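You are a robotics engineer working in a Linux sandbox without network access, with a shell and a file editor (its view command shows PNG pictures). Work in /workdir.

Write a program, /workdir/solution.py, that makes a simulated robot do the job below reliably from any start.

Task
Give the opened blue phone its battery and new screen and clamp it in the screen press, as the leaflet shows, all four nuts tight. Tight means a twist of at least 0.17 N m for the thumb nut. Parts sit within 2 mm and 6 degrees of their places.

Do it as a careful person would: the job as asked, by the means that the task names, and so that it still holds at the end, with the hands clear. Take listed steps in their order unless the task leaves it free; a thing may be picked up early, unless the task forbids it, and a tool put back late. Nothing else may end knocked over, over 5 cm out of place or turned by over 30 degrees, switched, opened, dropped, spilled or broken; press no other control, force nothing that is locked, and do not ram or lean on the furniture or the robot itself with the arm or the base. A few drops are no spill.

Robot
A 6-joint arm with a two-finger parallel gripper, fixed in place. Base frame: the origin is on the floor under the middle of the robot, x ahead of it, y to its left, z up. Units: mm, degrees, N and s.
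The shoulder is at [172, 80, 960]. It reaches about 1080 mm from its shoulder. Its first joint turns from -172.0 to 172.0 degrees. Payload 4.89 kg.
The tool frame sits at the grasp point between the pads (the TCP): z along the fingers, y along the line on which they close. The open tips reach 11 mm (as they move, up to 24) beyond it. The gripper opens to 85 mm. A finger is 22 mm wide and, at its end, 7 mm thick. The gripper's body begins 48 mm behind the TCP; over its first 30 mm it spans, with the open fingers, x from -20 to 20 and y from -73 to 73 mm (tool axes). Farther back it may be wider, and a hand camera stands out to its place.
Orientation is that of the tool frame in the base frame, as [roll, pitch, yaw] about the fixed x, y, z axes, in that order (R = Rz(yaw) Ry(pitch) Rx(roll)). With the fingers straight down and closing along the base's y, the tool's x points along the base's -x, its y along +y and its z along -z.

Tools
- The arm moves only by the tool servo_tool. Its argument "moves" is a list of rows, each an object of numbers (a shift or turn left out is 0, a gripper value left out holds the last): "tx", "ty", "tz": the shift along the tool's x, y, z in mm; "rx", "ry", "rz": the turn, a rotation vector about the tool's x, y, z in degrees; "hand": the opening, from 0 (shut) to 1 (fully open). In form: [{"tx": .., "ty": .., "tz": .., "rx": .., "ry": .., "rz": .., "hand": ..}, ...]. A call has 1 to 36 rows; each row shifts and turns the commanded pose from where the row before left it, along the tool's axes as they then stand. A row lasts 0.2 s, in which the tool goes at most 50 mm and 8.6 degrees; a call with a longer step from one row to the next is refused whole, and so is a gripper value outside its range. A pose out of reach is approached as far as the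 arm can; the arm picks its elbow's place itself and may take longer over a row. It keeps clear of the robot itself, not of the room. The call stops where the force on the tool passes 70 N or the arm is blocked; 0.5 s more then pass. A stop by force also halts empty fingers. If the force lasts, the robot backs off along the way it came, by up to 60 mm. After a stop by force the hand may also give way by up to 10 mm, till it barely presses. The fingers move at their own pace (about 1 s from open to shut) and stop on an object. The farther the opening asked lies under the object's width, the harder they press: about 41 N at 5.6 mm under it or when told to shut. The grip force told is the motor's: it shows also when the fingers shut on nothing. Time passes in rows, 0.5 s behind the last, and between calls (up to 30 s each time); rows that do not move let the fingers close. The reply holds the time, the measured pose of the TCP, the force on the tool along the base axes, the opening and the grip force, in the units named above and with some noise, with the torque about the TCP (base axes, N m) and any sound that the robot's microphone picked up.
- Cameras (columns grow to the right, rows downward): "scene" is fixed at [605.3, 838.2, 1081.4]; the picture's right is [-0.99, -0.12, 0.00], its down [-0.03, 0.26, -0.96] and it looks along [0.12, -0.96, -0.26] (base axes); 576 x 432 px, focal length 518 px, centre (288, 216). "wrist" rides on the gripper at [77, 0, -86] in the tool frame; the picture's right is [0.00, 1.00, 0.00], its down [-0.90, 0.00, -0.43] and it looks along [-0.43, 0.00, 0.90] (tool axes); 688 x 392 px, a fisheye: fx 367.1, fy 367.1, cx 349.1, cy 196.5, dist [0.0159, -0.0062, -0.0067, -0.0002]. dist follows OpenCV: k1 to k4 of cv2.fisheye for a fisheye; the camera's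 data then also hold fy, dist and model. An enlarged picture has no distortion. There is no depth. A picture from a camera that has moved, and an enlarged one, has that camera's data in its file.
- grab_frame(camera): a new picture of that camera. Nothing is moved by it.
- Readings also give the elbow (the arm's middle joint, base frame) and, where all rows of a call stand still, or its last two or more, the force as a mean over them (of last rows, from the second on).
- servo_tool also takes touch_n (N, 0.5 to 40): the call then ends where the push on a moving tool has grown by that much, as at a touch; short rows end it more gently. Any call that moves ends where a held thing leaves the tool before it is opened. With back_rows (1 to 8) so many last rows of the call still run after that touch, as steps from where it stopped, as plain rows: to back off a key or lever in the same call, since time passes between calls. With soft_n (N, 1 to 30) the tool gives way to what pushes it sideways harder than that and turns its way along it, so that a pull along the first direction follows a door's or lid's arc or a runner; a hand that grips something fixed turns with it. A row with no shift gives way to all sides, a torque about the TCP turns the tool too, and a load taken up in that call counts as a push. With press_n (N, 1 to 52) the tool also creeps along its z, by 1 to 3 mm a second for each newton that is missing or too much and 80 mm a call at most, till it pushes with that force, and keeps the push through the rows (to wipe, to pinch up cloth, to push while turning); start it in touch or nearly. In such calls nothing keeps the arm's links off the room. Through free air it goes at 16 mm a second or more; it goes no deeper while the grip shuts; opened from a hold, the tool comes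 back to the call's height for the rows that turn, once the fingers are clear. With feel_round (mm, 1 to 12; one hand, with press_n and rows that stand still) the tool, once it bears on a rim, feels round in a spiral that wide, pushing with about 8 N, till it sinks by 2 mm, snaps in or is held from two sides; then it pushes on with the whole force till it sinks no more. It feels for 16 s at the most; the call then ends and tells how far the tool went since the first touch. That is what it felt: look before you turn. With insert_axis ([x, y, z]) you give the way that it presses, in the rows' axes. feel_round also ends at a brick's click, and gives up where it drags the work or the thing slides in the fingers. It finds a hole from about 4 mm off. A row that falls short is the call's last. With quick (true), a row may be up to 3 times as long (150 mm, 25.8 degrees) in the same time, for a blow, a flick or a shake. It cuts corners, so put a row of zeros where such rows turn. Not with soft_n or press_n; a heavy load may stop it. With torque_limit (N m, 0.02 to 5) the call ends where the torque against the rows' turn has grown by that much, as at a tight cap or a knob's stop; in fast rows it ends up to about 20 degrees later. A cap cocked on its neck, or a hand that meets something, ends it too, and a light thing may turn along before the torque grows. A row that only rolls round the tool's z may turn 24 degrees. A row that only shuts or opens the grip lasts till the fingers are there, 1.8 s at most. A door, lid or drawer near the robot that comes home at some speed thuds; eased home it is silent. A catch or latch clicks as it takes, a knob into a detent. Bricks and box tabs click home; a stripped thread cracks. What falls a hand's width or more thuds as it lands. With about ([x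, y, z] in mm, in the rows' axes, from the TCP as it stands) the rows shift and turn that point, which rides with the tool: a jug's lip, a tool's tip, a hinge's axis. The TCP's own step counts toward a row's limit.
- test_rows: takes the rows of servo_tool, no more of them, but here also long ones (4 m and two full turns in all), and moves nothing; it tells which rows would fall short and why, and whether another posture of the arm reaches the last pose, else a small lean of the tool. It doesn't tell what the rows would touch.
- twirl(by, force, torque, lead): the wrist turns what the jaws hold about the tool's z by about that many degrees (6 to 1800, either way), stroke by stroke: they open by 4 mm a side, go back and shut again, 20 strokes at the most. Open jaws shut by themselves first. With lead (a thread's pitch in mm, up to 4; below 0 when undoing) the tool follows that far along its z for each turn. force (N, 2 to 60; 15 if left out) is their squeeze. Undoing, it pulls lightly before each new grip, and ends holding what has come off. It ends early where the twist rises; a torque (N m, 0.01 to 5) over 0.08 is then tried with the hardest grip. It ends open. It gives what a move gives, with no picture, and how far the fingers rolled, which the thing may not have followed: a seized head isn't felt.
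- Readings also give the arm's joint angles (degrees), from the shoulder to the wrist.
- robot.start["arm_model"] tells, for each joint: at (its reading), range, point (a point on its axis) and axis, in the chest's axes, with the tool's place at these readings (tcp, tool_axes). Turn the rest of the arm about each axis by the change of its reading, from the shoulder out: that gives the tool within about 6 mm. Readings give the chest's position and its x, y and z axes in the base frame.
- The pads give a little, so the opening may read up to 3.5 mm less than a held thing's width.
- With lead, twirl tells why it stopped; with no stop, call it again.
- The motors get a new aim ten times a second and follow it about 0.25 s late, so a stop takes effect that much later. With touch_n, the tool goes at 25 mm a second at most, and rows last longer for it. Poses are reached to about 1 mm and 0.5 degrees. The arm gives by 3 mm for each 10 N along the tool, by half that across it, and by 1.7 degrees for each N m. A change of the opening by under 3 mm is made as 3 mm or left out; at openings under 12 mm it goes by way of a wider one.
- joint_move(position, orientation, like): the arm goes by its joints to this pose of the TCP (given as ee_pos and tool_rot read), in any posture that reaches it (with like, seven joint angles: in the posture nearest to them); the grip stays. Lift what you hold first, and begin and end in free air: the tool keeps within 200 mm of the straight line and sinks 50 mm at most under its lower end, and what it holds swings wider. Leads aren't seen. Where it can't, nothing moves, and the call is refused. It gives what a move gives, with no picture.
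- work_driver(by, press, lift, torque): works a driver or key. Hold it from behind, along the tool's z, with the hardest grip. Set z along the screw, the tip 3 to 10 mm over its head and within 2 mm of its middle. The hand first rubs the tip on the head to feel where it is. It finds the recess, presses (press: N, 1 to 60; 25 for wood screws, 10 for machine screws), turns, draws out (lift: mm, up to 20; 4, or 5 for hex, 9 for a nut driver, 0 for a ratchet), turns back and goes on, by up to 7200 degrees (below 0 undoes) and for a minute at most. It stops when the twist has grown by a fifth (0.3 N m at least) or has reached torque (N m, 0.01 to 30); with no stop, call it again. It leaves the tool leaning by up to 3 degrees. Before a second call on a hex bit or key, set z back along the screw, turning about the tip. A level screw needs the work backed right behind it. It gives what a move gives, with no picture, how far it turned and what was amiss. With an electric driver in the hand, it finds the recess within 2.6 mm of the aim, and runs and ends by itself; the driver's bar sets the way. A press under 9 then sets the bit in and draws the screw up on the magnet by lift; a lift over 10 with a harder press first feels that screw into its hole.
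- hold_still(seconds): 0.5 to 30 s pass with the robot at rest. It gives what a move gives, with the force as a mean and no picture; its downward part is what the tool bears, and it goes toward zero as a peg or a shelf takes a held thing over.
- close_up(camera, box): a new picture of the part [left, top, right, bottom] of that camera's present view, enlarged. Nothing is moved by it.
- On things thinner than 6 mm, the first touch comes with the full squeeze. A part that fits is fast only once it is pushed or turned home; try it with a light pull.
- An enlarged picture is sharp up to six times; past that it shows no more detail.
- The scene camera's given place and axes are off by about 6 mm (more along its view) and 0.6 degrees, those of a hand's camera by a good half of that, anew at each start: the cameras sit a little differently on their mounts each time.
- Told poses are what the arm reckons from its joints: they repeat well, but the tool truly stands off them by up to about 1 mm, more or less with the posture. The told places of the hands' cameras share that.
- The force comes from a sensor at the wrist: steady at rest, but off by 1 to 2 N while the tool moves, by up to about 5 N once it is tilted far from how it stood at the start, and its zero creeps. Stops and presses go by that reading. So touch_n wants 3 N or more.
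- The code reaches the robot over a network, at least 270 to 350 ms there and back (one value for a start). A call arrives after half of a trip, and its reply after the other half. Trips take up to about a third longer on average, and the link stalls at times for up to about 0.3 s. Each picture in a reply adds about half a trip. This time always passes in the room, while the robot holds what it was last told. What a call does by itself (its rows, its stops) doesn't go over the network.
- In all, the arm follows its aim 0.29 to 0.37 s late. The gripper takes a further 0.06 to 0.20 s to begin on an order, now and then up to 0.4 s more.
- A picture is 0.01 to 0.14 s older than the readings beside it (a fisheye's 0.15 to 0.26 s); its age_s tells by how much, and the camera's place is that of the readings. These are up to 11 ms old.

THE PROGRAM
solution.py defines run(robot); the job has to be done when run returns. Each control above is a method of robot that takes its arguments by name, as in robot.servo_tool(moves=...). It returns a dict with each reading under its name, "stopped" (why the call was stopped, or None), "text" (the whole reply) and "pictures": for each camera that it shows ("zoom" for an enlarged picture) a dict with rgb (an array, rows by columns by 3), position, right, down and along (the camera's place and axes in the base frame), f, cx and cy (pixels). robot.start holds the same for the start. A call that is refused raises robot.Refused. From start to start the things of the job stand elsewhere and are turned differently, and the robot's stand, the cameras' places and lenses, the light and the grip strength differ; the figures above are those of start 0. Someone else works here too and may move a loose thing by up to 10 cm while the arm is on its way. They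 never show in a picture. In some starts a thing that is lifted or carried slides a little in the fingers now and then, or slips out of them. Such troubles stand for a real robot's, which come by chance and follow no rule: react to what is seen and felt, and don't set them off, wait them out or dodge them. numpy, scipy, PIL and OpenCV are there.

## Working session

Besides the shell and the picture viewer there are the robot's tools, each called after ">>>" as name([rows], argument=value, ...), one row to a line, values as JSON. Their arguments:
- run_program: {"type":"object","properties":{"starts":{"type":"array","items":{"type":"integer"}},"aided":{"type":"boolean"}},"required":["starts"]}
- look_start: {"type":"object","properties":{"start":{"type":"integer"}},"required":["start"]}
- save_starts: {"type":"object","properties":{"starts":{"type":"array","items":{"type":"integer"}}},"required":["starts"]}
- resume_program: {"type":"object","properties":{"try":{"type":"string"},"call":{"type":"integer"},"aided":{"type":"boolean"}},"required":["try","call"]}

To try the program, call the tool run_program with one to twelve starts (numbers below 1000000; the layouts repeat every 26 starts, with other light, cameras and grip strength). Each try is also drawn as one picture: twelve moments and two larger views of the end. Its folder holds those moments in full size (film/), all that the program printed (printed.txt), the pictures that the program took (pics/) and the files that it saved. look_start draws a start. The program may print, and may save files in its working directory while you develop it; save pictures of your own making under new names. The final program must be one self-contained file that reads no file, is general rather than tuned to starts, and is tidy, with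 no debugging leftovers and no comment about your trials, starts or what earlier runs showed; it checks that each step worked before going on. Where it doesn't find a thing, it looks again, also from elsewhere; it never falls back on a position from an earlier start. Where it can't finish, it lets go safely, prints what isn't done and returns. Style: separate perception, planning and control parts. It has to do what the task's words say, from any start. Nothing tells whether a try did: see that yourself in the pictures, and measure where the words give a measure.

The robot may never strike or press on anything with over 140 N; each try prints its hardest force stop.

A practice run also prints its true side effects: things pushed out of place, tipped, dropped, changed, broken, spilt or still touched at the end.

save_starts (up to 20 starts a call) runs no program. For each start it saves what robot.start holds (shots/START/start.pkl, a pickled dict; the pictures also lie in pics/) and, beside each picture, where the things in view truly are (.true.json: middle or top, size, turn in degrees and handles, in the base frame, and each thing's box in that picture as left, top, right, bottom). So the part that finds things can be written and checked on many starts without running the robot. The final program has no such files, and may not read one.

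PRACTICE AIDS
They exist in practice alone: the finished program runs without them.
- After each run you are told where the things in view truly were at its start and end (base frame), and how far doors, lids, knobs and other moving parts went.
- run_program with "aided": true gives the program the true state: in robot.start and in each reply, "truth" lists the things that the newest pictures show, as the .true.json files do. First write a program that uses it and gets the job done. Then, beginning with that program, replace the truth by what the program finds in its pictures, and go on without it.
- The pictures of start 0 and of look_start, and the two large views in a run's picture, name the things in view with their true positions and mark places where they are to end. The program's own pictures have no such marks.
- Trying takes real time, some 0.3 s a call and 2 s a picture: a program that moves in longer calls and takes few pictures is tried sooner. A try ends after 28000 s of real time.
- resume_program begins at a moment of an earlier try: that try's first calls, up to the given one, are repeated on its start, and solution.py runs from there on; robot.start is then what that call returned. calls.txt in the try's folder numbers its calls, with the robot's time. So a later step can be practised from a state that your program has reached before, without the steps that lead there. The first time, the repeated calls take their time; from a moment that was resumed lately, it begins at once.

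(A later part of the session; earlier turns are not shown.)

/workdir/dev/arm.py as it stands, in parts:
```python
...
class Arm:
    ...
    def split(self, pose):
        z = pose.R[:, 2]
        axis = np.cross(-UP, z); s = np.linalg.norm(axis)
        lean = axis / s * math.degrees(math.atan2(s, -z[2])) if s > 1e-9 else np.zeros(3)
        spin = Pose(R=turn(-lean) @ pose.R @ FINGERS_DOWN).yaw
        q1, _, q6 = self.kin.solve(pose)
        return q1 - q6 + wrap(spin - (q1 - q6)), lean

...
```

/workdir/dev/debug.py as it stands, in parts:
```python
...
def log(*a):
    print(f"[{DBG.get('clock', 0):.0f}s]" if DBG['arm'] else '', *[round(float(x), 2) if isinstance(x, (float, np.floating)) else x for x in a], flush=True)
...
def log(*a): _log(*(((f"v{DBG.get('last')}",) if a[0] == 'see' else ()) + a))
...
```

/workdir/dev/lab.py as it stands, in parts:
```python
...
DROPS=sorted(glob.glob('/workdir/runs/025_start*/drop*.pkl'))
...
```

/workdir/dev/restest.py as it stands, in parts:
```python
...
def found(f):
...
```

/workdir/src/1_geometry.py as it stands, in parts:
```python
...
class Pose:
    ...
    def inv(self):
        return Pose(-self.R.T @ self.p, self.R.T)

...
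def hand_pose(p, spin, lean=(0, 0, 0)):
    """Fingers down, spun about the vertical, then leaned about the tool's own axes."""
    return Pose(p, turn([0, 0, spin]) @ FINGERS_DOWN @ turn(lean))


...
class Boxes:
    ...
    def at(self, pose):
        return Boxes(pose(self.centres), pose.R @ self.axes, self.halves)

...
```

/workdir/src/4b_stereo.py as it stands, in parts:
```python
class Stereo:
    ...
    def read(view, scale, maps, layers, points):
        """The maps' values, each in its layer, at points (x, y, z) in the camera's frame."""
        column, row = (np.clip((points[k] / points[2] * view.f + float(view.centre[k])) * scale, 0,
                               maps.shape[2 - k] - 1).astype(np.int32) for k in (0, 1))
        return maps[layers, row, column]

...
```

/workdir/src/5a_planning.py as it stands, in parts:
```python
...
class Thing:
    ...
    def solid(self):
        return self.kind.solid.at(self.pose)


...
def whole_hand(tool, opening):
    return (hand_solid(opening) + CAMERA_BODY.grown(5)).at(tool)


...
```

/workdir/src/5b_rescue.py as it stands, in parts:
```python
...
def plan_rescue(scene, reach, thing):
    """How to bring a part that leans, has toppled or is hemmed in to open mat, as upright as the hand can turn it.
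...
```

```bash
cd /workdir && grep -vE "force on the tool" runs/024_start38/log.txt | sed -n '/^\[254s\]/,/^\[900s\]/p' | grep -vE "see press base|stock" | cut -c1-200 | head -90; for d in runs/024_start*; do grep -B4 "TROUBLE.*slipped" $d/log.txt | grep -v "force on the tool" | cut -c1-150 | sed "s/^/${d: -2} /"; done | grep -E "gripped|TROUBLE|see" | head -70
```

```text
[254s]   ! stopped in row 7: the held thing left the tool; the commanded pose is now the measured one
[254s] TROUBLE Trouble('the part slipped out of the fingers')
[297s] v37 see opened phone <923.25 67.05 750.75 r 0.0 0.0 yaw -85.39> 0.92 <-0.01 0.92 0.17 r 0.0 0.0 yaw -0.17>
[297s] free <-0.04 -0.06 0.34 r -0.3 -0.4 yaw -0.02> 0.92 1.07
[297s] plan fit opened phone (89.99999999999999, array([0., 0., 0.])) [ 0.   0.  13.2] 8 0
[303s] v38 see opened phone <922.95 66.98 751.15 r 0.0 0.0 yaw -85.42> 0.93 <0.05 -0.30 0.39 r 0.0 0.0 yaw -0.02>
[308s] gripped 57.4 30.5 [ 0.2  0.  -0.1]
[312s] v39 see opened phone <878.14 -117.67 831.16 r -0.5 0.1 yaw -93.01> 0.93 <0.04 -0.06 -0.09 r -0.2 -0.0 yaw -0.09>
[315s] v40 see opened phone <877.10 -117.16 798.98 r 0.1 0.2 yaw -93.02> 0.93 <-0.01 -0.00 0.02 r 0.0 -0.0 yaw -0.01>
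[321s] down <-0.10 0.50 -0.76 r 0.1 -0.2 yaw -0.14> [-0.8  0.3  1.3]
[325s] v41 see opened phone <877.07 -117.06 773.27 r -0.4 0.1 yaw -93.00> 0.93 <-0.27 0.53 0.79 r -0.3 -0.1 yaw 0.13>
[325s] placed opened phone <-0.27 0.53 0.79 r -0.3 -0.1 yaw 0.13> 0.93
[325s] v41 see opened phone <877.37 -117.13 772.48 r -0.0 -0.0 yaw -92.98> 0.88 <-0.23 0.83 0.00 r 0.0 0.0 yaw 0.15>
[330s] v42 see flat battery <775.13 220.09 758.50 r -0.0 -0.0 yaw -110.64> 0.9 <-0.32 1.19 -0.08 r 0.0 0.0 yaw 0.63>
[330s] free <-0.23 0.47 -0.85 r -0.5 -0.3 yaw 0.02> 0.95 0.83
[330s] plan fit flat battery (89.99999999999999, array([0., 0., 0.])) [ 0.    0.   20.23] 8 0
[337s] v43 see flat battery <775.09 220.44 758.72 r -0.0 -0.0 yaw -110.71> 0.92 <-0.31 -0.16 0.21 r 0.0 0.0 yaw -0.07>
[344s] gripped 36.0 18.9 [-0.3 -0.2 -0.4]
[346s]   ! stopped in row 11: the held thing left the tool; the commanded pose is now the measured one
[346s] TROUBLE Trouble('the part slipped out of the fingers')
[388s] searched [(0.83, <819.89 79.08 742.01 r 4.8 7.1 yaw -112.60>), (0.83, <819.64 79.22 743.07 r -1.0 3.1 yaw -112.69>), (0.83, <815.99 72.50 760.43 r -3.8 20.7 yaw -110.21>), (0.64, <812.95 73.01 
[395s] v50 see flat battery <821.70 77.09 742.93 r -1.0 3.1 yaw -112.11> 0.85 <1.17 2.73 0.00 r 0.0 -0.0 yaw 0.58>
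[395s] free <-0.01 -0.30 0.61 r -0.2 -1.9 yaw -0.17> 0.88 1.0
[395s] plan fit flat battery (89.99999999999999, array([0., 0., 0.])) [ -0.   -15.    20.23] 4 0.8
[403s] v51 see flat battery <823.61 75.00 742.82 r -1.0 3.1 yaw -111.42> 0.75 <1.22 2.56 0.03 r 0.0 0.0 yaw 0.69>
[406s] met 5.27
[406s] TROUBLE Trouble('the fingers met something beside the flat battery')
[447s] searched [(0.87, <820.66 77.06 742.55 r -3.0 4.4 yaw -111.98>), (0.87, <820.59 77.11 742.92 r -4.0 3.4 yaw -111.98>), (0.81, <819.11 77.12 748.38 r -10.7 2.7 yaw -110.98>), (0.67, <813.12 75.25
[454s] v58 see flat battery <821.82 76.64 742.61 r -3.0 4.4 yaw -112.02> 0.81 <-0.05 1.22 0.16 r -0.0 0.0 yaw -0.04>
[454s] free <0.19 -1.15 1.45 r 1.2 -1.1 yaw -0.26> 0.89 0.95
[454s] plan fit flat battery (89.99999999999999, array([0., 0., 0.])) [ -0.   -15.    20.23] 4 0.8
[462s] v59 see flat battery <823.98 74.75 742.54 r -3.0 4.4 yaw -111.72> 0.68 <0.94 2.70 0.14 r 0.0 0.0 yaw 0.30>
[465s] met 1.52
[482s] gripped 36.0 18.1 [ 0.6 -0.5 -0.2]
[486s] v60 see flat battery <867.63 -116.94 826.40 r 0.2 -0.7 yaw -93.00> 0.76 <0.04 -0.14 -0.04 r 0.3 0.0 yaw -0.02>
[490s] v61 see flat battery <868.11 -115.97 781.34 r 0.0 -0.1 yaw -92.98> 0.74 <0.03 0.04 -0.04 r -0.0 -0.0 yaw 0.01>
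[492s] v62 see flat battery <867.43 -116.77 777.61 r 0.0 -0.1 yaw -92.99> 0.74 <-0.00 0.02 -0.03 r 0.0 -0.0 yaw 0.01>
[499s] v63 see flat battery <867.65 -116.56 770.90 r -0.1 0.0 yaw -93.35> 0.57 <-0.12 -0.05 0.32 r -0.1 -0.0 yaw -0.37>
[499s] placed flat battery <-0.12 -0.05 0.32 r -0.1 -0.0 yaw -0.37> 0.57
[499s] v63 see flat battery <867.80 -116.54 770.58 r -0.0 -0.0 yaw -93.32> 0.57 <-0.15 0.10 0.00 r 0.0 0.0 yaw -0.34>
[504s] v64 see new screen <743.47 140.67 757.27 r -0.0 -0.0 yaw -111.12> 0.97 <-0.93 -0.93 0.19 r 0.0 0.0 yaw -0.35>
[504s] free <-0.02 -0.04 0.03 r 0.2 -0.4 yaw -0.05> 0.98 1.08
[504s] plan fit new screen (89.99999999999999, array([0., 0., 0.])) [ 0.    0.   17.96] 8 0
[511s] v65 see new screen <743.22 140.08 756.85 r -0.0 -0.0 yaw -111.10> 0.96 <0.64 -0.02 -0.42 r 0.0 0.0 yaw 0.03>
[515s] gripped 53.6 16.9 [ 0.3 -0.3  0. ]
[519s] v66 see new screen <877.23 -117.03 826.50 r 0.2 0.1 yaw -93.07> 0.92 <0.05 -0.10 -0.14 r -0.4 0.1 yaw -0.04>
[523s] v67 see new screen <878.02 -117.33 792.96 r 0.2 0.1 yaw -93.08> 0.95 <-0.01 0.09 -0.05 r -0.0 0.1 yaw 0.01>
[525s] v68 see new screen <877.66 -117.70 778.70 r -0.1 -0.5 yaw -93.05> 0.96 <0.04 0.09 -0.05 r -0.0 0.1 yaw 0.02>
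[535s] v69 see new screen <877.58 -117.30 775.57 r -1.7 1.7 yaw -93.09> 0.96 <0.12 -0.15 1.98 r -2.2 -0.1 yaw -0.10>
[535s] placed new screen <0.12 -0.15 1.98 r -2.2 -0.1 yaw -0.10> 0.96
[538s] v70 see new screen <877.41 -117.23 775.55 r -1.7 1.7 yaw -93.07> 0.99 <-0.06 -0.17 -0.03 r 0.0 0.0 yaw 0.02>
[538s] free <0.00 -0.01 0.11 r -0.2 0.1 yaw -0.00> 0.99 1.1
[538s] v71 see new screen <877.44 -117.21 775.36 r -1.6 1.7 yaw -93.06> 0.98 <0.16 -0.29 1.74 r -2.1 -0.0 yaw -0.09>
[538s] placed new screen <0.16 -0.29 1.74 r -2.1 -0.0 yaw -0.09> 0.98
[538s] plan fit new screen (89.99999999999999, array([0., 0., 0.])) [ 0.    0.   17.96] 8 0
[544s] v72 see new screen <877.37 -117.42 775.79 r -1.7 1.7 yaw -93.08> 0.89 <0.20 -0.04 0.24 r -0.0 -0.0 yaw -0.01>
[551s] gripped 53.6 17.5 [ 0.2 -0.3 -0.3]
[553s] v73 see new screen <877.36 -116.90 826.56 r -0.0 0.1 yaw -93.02> 0.92 <-0.07 -0.32 0.08 r -0.2 -0.0 yaw 0.00>
[556s] v74 see new screen <878.25 -117.32 793.07 r -0.1 0.1 yaw -93.03> 0.95 <0.01 0.09 0.01 r -0.0 -0.0 yaw -0.00>
[559s] v75 see new screen <877.60 -117.01 778.95 r -0.2 0.2 yaw -93.02> 0.96 <-0.11 0.04 -0.02 r -0.1 -0.0 yaw -0.00>
[587s] v76 see new screen <877.64 -116.47 775.92 r -1.7 1.9 yaw -93.75> 0.96 <-0.37 -0.02 2.10 r -2.2 0.1 yaw -0.77>
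[587s] placed new screen <-0.37 -0.02 2.10 r -2.2 0.1 yaw -0.77> 0.96
[590s] v77 see new screen <877.50 -116.90 775.65 r -1.7 1.9 yaw -93.74> 0.99 <0.44 -0.10 -0.27 r 0.0 0.0 yaw 0.01>
[590s] free <-0.00 0.04 -0.11 r -0.1 -0.1 yaw -0.00> 0.99 1.1
[590s] v78 see new screen <877.58 -116.90 775.22 r -1.6 1.7 yaw -93.72> 0.98 <-0.31 -0.16 1.62 r -2.1 -0.0 yaw -0.74>
[590s] placed new screen <-0.31 -0.16 1.62 r -2.1 -0.0 yaw -0.74> 0.98
[590s] plan fit new screen (89.99999999999999, array([0., 0., 0.])) [ 0.    0.   17.96] 8 0
[596s] v79 see new screen <877.66 -116.75 775.93 r -1.7 1.9 yaw -93.74> 0.93 <-0.16 0.14 0.29 r -0.0 0.0 yaw -0.00>
[607s] gripped 53.6 18.0 [-0.4  0.  -0.4]
[608s] v80 see new screen <877.50 -117.24 826.42 r 0.1 0.1 yaw -93.16> 0.92 <0.02 -0.19 0.12 r -0.0 -0.0 yaw -0.13>
[612s] v81 see new screen <877.29 -117.15 794.07 r 0.1 0.1 yaw -93.17> 0.94 <0.00 -0.01 0.05 r -0.0 -0.0 yaw -0.02>
[615s] v82 see new screen <877.58 -117.24 779.20 r -0.0 0.1 yaw -93.23> 0.95 <-0.01 0.09 0.03 r -0.1 -0.0 yaw -0.03>
[643s] v83 see new screen <877.80 -117.40 775.81 r -1.6 1.6 yaw -93.18> 0.94 <0.40 0.27 2.07 r -2.1 -0.1 yaw -0.21>
[643s] placed new screen <0.40 0.27 2.07 r -2.1 -0.1 yaw -0.21> 0.94
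[646s] v84 see new screen <877.69 -117.78 775.60 r -1.6 1.6 yaw -93.18> 0.98 <0.39 -0.07 -0.22 r -0.0 0.0 yaw 0.00>
[646s] free <0.00 0.02 0.02 r -0.2 0.0 yaw -0.00> 0.99 1.09
[646s] v85 see new screen <877.76 -117.79 775.32 r -1.6 1.6 yaw -93.18> 0.98 <0.42 0.10 1.67 r -2.0 -0.1 yaw -0.20>
[646s] placed new screen <0.42 0.10 1.67 r -2.0 -0.1 yaw -0.20> 0.98
[646s] plan fit new screen (89.99999999999999, array([0., 0., 0.])) [ 0.    0.   17.96] 8 0
[652s] v86 see new screen <877.84 -117.39 775.84 r -1.6 1.6 yaw -93.17> 0.89 <-0.40 0.12 0.25 r 0.0 0.0 yaw 0.01>
[659s] gripped 53.6 17.6 [-0.1 -0.1 -0.1]
[660s]   ! stopped in row 4: the held thing left the tool; the commanded pose is now the measured one
[660s] TROUBLE Trouble('the part slipped out of the fingers')
[700s] searched [(0.97, <876.96 -118.68 776.45 r -1.8 3.6 yaw -92.85>), (0.98, <876.96 -118.68 776.44 r -1.7 3.7 yaw -92.85>), (0.95, <877.08 -118.65 776.37 r -2.3 3.0 yaw -92.84>), (0.78, <872.87 -11
[709s] v93 see new screen <877.11 -118.33 776.42 r -1.7 3.7 yaw -92.81> 0.9 <-0.35 0.13 -0.02 r 0.0 -0.0 yaw 0.04>
[709s] free <-0.03 0.13 -0.52 r 0.9 -0.7 yaw 0.01> 0.96 1.0
[709s] v94 see new screen <877.30 -118.27 775.28 r -1.7 1.7 yaw -92.74> 0.98 <1.07 -0.37 1.80 r -2.2 -0.1 yaw 0.23>
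[709s] placed new screen <1.07 -0.37 1.80 r -2.2 -0.1 yaw 0.23> 0.98
[709s] plan fit new screen (89.99999999999999, array([0., 0., 0.])) [ 0.    0.   17.96] 8 0
[715s] v95 see new screen <877.03 -118.20 776.31 r -1.7 3.7 yaw -92.82> 0.8 <-0.12 -0.08 -0.12 r 0.0 0.0 yaw -0.01>
28 [300s] v36 see flat battery <643.53 290.23 758.60 r 0.0 0.0 yaw -88.72> 0.85 <-0.03 -0.22 0.23 r 0.0 0.0 yaw 0.28>
28 [308s] gripped 36.0 21.1 [0.4 0.  0.1]
28 [309s] TROUBLE Trouble('the part slipped out of the fingers')
33 [417s] v49 see new screen <641.37 -301.51 756.38 r -0.0 -0.0 yaw -118.51> 0.96 <-0.03 -0.03 -0.08 r 0.0 0.0 yaw 0.02>
33 [421s] gripped 53.6 21.1 [ 0.  -0.1  0.7]
33 [425s] TROUBLE Trouble('the part slipped out of the fingers')
33 [664s] v80 see clamp bar <305.90 -557.30 752.28 r 0.0 0.0 yaw 124.71> 0.96 <-0.10 -0.08 -0.00 r 0.0 0.0 yaw 0.00>
33 [669s] gripped 16.1 35.1 [-0.2  0.   0.9]
33 [671s] TROUBLE Trouble('the part slipped out of the fingers')
33 [1076s] v107 see thumb nut <550.50 -707.17 756.33 r 0.0 0.0 yaw 0.00> 0.94 <0.00 0.00 0.01 r 0.0 0.0 yaw 0.00>
33 [1081s] gripped 23.9 34.9 [ 0.4 -0.7  0.4]
33 [1083s] TROUBLE Trouble('the part slipped out of the fingers')
38 [247s] v31 see opened phone <933.99 98.07 751.21 r 0.0 0.0 yaw -84.41> 0.93 <-0.15 -0.38 0.13 r 0.0 0.0 yaw -0.01>
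38 [252s] gripped 57.4 30.7 [-0.9 -0.2  0.2]
38 [254s] TROUBLE Trouble('the part slipped out of the fingers')
38 [337s] v43 see flat battery <775.09 220.44 758.72 r -0.0 -0.0 yaw -110.71> 0.92 <-0.31 -0.16 0.21 r 0.0 0.0 yaw -0.07>
38 [344s] gripped 36.0 18.9 [-0.3 -0.2 -0.4]
38 [346s] TROUBLE Trouble('the part slipped out of the fingers')
38 [652s] v86 see new screen <877.84 -117.39 775.84 r -1.6 1.6 yaw -93.17> 0.89 <-0.40 0.12 0.25 r 0.0 0.0 yaw 0.01>
38 [659s] gripped 53.6 17.6 [-0.1 -0.1 -0.1]
38 [660s] TROUBLE Trouble('the part slipped out of the fingers')
38 [1748s] v208 see top pad <919.67 27.31 750.71 r 0.0 0.0 yaw 96.94> 0.91 <-0.01 0.06 0.09 r 0.0 0.0 yaw -0.07>
38 [1753s] gripped 56.1 26.0 [-0.2  0.   2.2]
38 [1755s] TROUBLE Trouble('the part slipped out of the fingers')
44 [436s] v55 see press plate <933.41 108.73 829.42 r -0.6 -1.2 yaw 118.94> 0.56 <0.25 -0.63 0.30 r -1.1 -0.1 yaw -0.22>
44 [436s] v55 see press plate <935.31 109.41 829.27 r -0.1 -0.2 yaw 118.54> 0.52 <-0.08 -2.62 0.15 r -0.2 0.0 yaw -0.63>
44 [436s] v55 see press plate <932.91 108.15 830.69 r -0.1 -0.4 yaw 119.14> 0.77 <-0.01 0.09 1.56 r -0.3 -0.0 yaw -0.03>
44 [440s] TROUBLE Trouble('the part slipped out of the fingers')
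44 [519s] v67 see clamp bar <695.16 -296.19 751.83 r 0.0 0.0 yaw 142.16> 0.95 <-0.19 0.09 0.09 r 0.0 0.0 yaw -0.01>
44 [524s] gripped 16.0 26.7 [ 1.4 -0.6  0.7]
44 [527s] TROUBLE Trouble('the part slipped out of the fingers')
48 [517s] v61 see top pad <707.90 12.14 750.09 r 0.0 0.0 yaw 87.65> 0.88 <-0.20 0.65 0.09 r 0.0 0.0 yaw -0.06>
48 [522s] gripped 56.5 18.3 [-0.4  0.9  2.7]
48 [525s] TROUBLE Trouble('the part slipped out of the fingers')
50 [268s] v34 see opened phone <873.63 -0.05 750.38 r 0.0 0.0 yaw 87.64> 0.92 <-0.16 -0.05 0.22 r 0.0 0.0 yaw -0.03>
50 [274s] gripped 57.0 33.0 [-0.5  0.2  0.8]
50 [279s] TROUBLE Trouble('the part slipped out of the fingers')
```

```bash
cd /workdir && python - <<'EOF'
import re,glob,numpy as np,collections
D=collections.defaultdict(list)
for f in sorted(glob.glob('runs/02[345]_start*/log.txt')):
    for l in open(f):
        m=re.search(r'placed ([a-z ]+) <(\S+) (\S+) (\S+) r (\S+) (\S+) yaw (\S+)> (\S+)',l)
        if m and not ('start38' in f and ('screen' in m[1] or 'battery' in m[1])): D[m[1]].append([float(x) for x in m.groups()[1:]])
np.set_printoptions(precision=2,suppress=True,linewidth=200)
for k,v in D.items():
    v=np.array(v); print(k,len(v),'\n  min',v.min(0),'\n  max',v.max(0),' q sorted',np.sort(v[:,6])[:5])
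EOF
grep -h "stopped in row.*held thing left" runs/02[34]_start*/log.txt | cut -c1-60
```

```text
end stop 45 
  min [-0.95 -0.38 -0.7  -0.1  -0.3  -0.52  0.81] 
  max [0.61 0.34 0.61 0.3  0.1  0.55 0.95]  q sorted [0.81 0.85 0.85 0.86 0.87]
thick pad 21 
  min [-0.56 -0.93 -0.56 -0.5  -0.3  -0.31  0.73] 
  max [ 0.55 -0.2   0.54  0.    0.2   0.27  0.84]  q sorted [0.73 0.74 0.77 0.77 0.77]
opened phone 20 
  min [-0.57 -0.5   0.61 -0.4  -0.2  -0.38  0.89] 
  max [0.56 0.71 1.23 0.3  0.2  0.25 0.94]  q sorted [0.89 0.9  0.9  0.9  0.91]
flat battery 17 
  min [-0.39 -0.55  0.31 -0.2   0.   -0.23  0.91] 
  max [0.3  0.19 1.55 0.2  0.1  0.2  0.99]  q sorted [0.91 0.94 0.94 0.94 0.95]
new screen 16 
  min [-0.42 -0.25 -0.49 -0.2  -0.1  -0.17  0.86] 
  max [ 0.49  0.67 -0.05  0.8   0.1   0.32  0.98]  q sorted [0.86 0.87 0.89 0.9  0.9 ]
top pad 15 
  min [-0.39 -0.6   0.31 -0.3  -0.1  -0.26  0.97] 
  max [ 0.27  0.1   0.92 -0.1  -0.    0.23  0.99]  q sorted [0.97 0.98 0.98 0.98 0.98]
press plate 14 
  min [-0.34 -0.63  0.28 -1.1  -0.1  -0.24  0.96] 
  max [0.3  0.61 0.9  0.3  0.1  0.4  0.98]  q sorted [0.96 0.96 0.96 0.96 0.96]
clamp bar 22 
  min [-0.49 -0.4   0.21 -0.2  -0.   -0.46  0.91] 
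  max [ 0.63  0.66  0.68  0.1  -0.    0.21  0.96]  q sorted [0.91 0.91 0.92 0.93 0.94]
thumb nut 40 
  min [-0.5  -0.27 -0.04 -0.2  -0.2  -0.    0.7 ] 
  max [ 0.72  0.47  1.43  0.2   0.2  -0.    0.92]  q sorted [0.7  0.71 0.71 0.73 0.74]
[309s]   ! stopped in row 3: the held thing left the tool; t
[425s]   ! stopped in row 11: the held thing left the tool; 
[671s]   ! stopped in row 6: the held thing left the tool; t
[1083s]   ! stopped in row 5: the held thing left the tool; 
[254s]   ! stopped in row 7: the held thing left the tool; t
[346s]   ! stopped in row 11: the held thing left the tool; 
[660s]   ! stopped in row 4: the held thing left the tool; t
[1755s]   ! stopped in row 4: the held thing left the tool; 
[440s]   ! stopped in row 7: the held thing left the tool; t
[527s]   ! stopped in row 11: the held thing left the tool; 
[525s]   ! stopped in row 9: the held thing left the tool; t
[279s]   ! stopped in row 24: the held thing left the tool; 
```

```bash
cd /workdir && cat > /tmp/why2.py <<'EOF'
src=open('/workdir/dev/restest.py').read().split("if __name__")[0]
exec(src)
_pr=plan_release
def plan_release(scene, reach, thing, grasp, lean, up, spots):
    r=_pr(scene, reach, thing, grasp, lean, up, spots); kind=thing.kind
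    hand = hand_pose((0, 0, 0), 0, lean); part = hand @ grasp.tool.inv()
    print('  ',grasp.width,grasp.bite,lean.round(),'fall',round(kind.solid.at(part).bottom-(whole_hand(hand, grasp.width + 8).bottom - 1),1),'wrist',round(-whole_hand(hand, grasp.width + 8).bottom-reach.hand*hand.R[2,2]),len(spots),r is not None)
    return r
for name in '2:06 5:00 8:02'.split():
    f=[f for f in DROPS if f.endswith(f"start{name.split(':')[0]}/drop{name.split(':')[1]}.pkl")][0]
    d,q,scene,reach,thing=found(f); print(name,reach.hand,reach.wrist); plan_rescue(scene,reach,thing)
EOF
OMP_NUM_THREADS=1 python /tmp/why2.py | awk 'NR<14 || NR%5==0'
```

```text
2:06 242.0914599999999 100.00082451565925
   24.0 6 [-0. 65.  0.] fall -1.1 wrist 122 25 False
   24.0 6 [-0. 65.  0.] fall -1.5 wrist 122 25 False
   24.0 6 [ 0. 65.  0.] fall -1.1 wrist 122 25 False
   24.0 6 [-0. 65.  0.] fall -1.2 wrist 122 25 False
   24.0 6 [-0. 65.  0.] fall -1.6 wrist 122 25 False
   24.0 6 [ 0. 65.  0.] fall -1.2 wrist 122 25 False
   24.0 3 [-0. 65.  0.] fall -1.8 wrist 122 25 False
   24.0 3 [-0. 65.  0.] fall -2.2 wrist 122 25 False
   24.0 3 [ 0. 65.  0.] fall -1.8 wrist 122 25 False
   24.0 3 [-0. 65.  0.] fall -2.3 wrist 122 25 False
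   24.0 3 [ 0. 65.  0.] fall -2.2 wrist 122 25 False
   24.0 3 [ 0. 65.  0.] fall -2.3 wrist 122 25 False
   2.5 16 [-36.   0.   0.] fall -23.0 wrist 223 25 False
   2.5 16 [45.  0.  0.] fall -17.8 wrist 197 25 False
   2.5 16 [-36.   0.   0.] fall -44.5 wrist 223 25 False
   24.0 10 [ 0. 65.  0.] fall 3.2 wrist 122 25 False
   24.0 6 [ 0. 65.  0.] fall 1.7 wrist 122 25 False
   24.0 6 [ 0. 65.  0.] fall 0.3 wrist 122 25 False
```

```bash
cd /workdir && python - <<'EOF'
import re,glob
for f in sorted(glob.glob('runs/02[345]_start*/log.txt')):
    l=[l for l in open(f) if ' stock ' in l][0]
    s=sorted((float(q),n) for n,q in re.findall(r"\('([a-z ]+)', ([\d.]+),",l))
    print(f.split('/')[1],len(s),s[:3])
EOF
grep -vE "force on the tool" runs/024_start32/log.txt | grep -E "placed|END|base [0-9]|stock" | cut -c1-40; cat dev/ed.py; cat runs/024_start32/printed.txt | tail -30 | cut -c1-300
```

```text
023_start26 14 [(0.76, 'opened phone'), (0.81, 'end stop'), (0.88, 'end stop')]
023_start41 14 [(0.77, 'opened phone'), (0.8, 'press plate'), (0.83, 'thumb nut')]
024_start28 14 [(0.8, 'opened phone'), (0.84, 'flat battery'), (0.85, 'end stop')]
024_start32 14 [(0.79, 'end stop'), (0.79, 'opened phone'), (0.85, 'end stop')]
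024_start33 14 [(0.87, 'opened phone'), (0.88, 'end stop'), (0.93, 'end stop')]
024_start34 14 [(0.82, 'end stop'), (0.84, 'thumb nut'), (0.86, 'opened phone')]
024_start37 14 [(0.79, 'opened phone'), (0.87, 'press plate'), (0.93, 'thumb nut')]
024_start38 14 [(0.82, 'opened phone'), (0.86, 'end stop'), (0.89, 'end stop')]
024_start40 14 [(0.81, 'end stop'), (0.81, 'opened phone'), (0.93, 'thumb nut')]
024_start43 14 [(0.84, 'flat battery'), (0.88, 'new screen'), (0.88, 'press plate')]
024_start44 14 [(0.77, 'opened phone'), (0.92, 'press plate'), (0.93, 'top pad')]
024_start47 14 [(0.7, 'opened phone'), (0.76, 'thumb nut'), (0.8, 'end stop')]
024_start48 14 [(0.69, 'opened phone'), (0.73, 'press plate'), (0.78, 'end stop')]
024_start50 14 [(0.77, 'thumb nut'), (0.78, 'opened phone'), (0.86, 'end stop')]
025_start0 14 [(0.79, 'opened phone'), (0.82, 'flat battery'), (0.83, 'end stop')]
025_start1 14 [(0.57, 'top pad'), (0.79, 'opened phone'), (0.84, 'flat battery')]
025_start10 14 [(0.71, 'opened phone'), (0.78, 'end stop'), (0.8, 'end stop')]
025_start11 14 [(0.76, 'opened phone'), (0.86, 'press plate'), (0.9, 'end stop')]
025_start2 14 [(0.83, 'opened phone'), (0.83, 'top pad'), (0.88, 'flat battery')]
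025_start3 14 [(0.89, 'flat battery'), (0.94, 'opened phone'), (0.94, 'top pad')]
025_start4 14 [(0.61, 'thumb nut'), (0.66, 'top pad'), (0.78, 'end stop')]
025_start5 14 [(0.77, 'opened phone'), (0.78, 'top pad'), (0.91, 'press plate')]
025_start6 14 [(0.82, 'end stop'), (0.83, 'opened phone'), (0.88, 'end stop')]
025_start7 14 [(0.82, 'flat battery'), (0.83, 'end stop'), (0.84, 'opened phone')]
025_start8 14 [(0.78, 'opened phone'), (0.79, 'end stop'), (0.87, 'thumb nut')]
025_start9 14 [(0.84, 'top pad'), (0.87, 'opened phone'), (0.91, 'end stop')]
[4s] base 0.7 <852.57 -140.12 750.89 r 0
[62s] stock [('thick pad', 1.04, array([
[126s] placed end stop <0.30 0.02 0.13 r
[168s] placed end stop <-0.66 -0.11 0.47
[206s] placed thick pad <0.55 -0.41 -0.3
[254s] placed opened phone <-0.42 -0.41 
[302s] placed flat battery <0.01 -0.10 0
[348s] placed new screen <0.20 0.48 -0.4
[396s] placed top pad <0.16 0.10 0.58 r 
[435s] placed press plate <-0.23 -0.28 0
[481s] stock [('clamp bar', 0.99, array(
[559s] placed clamp bar <-0.04 -0.22 0.5
[616s] stock [('thumb nut', 0.97, array(
[679s] stock [('thumb nut', 0.97, array(
[780s] placed clamp bar <-0.13 -0.28 0.4
[890s] placed thumb nut <-0.50 0.46 0.59
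[1013s] placed thumb nut <-0.10 0.24 0.7
[1139s] placed thumb nut <-0.12 0.18 0.7
[1290s] placed thumb nut <-0.08 0.14 0.5
[1778s] END real 3045.17 cpu 82.85 at 21
def sub(f,a,b):
    f='/workdir/src/'+f if '/' not in f else f
    s=open(f).read(); assert s.count(a)>=1,(f,a); open(f,'w').write(s.replace(a,b,1))
```

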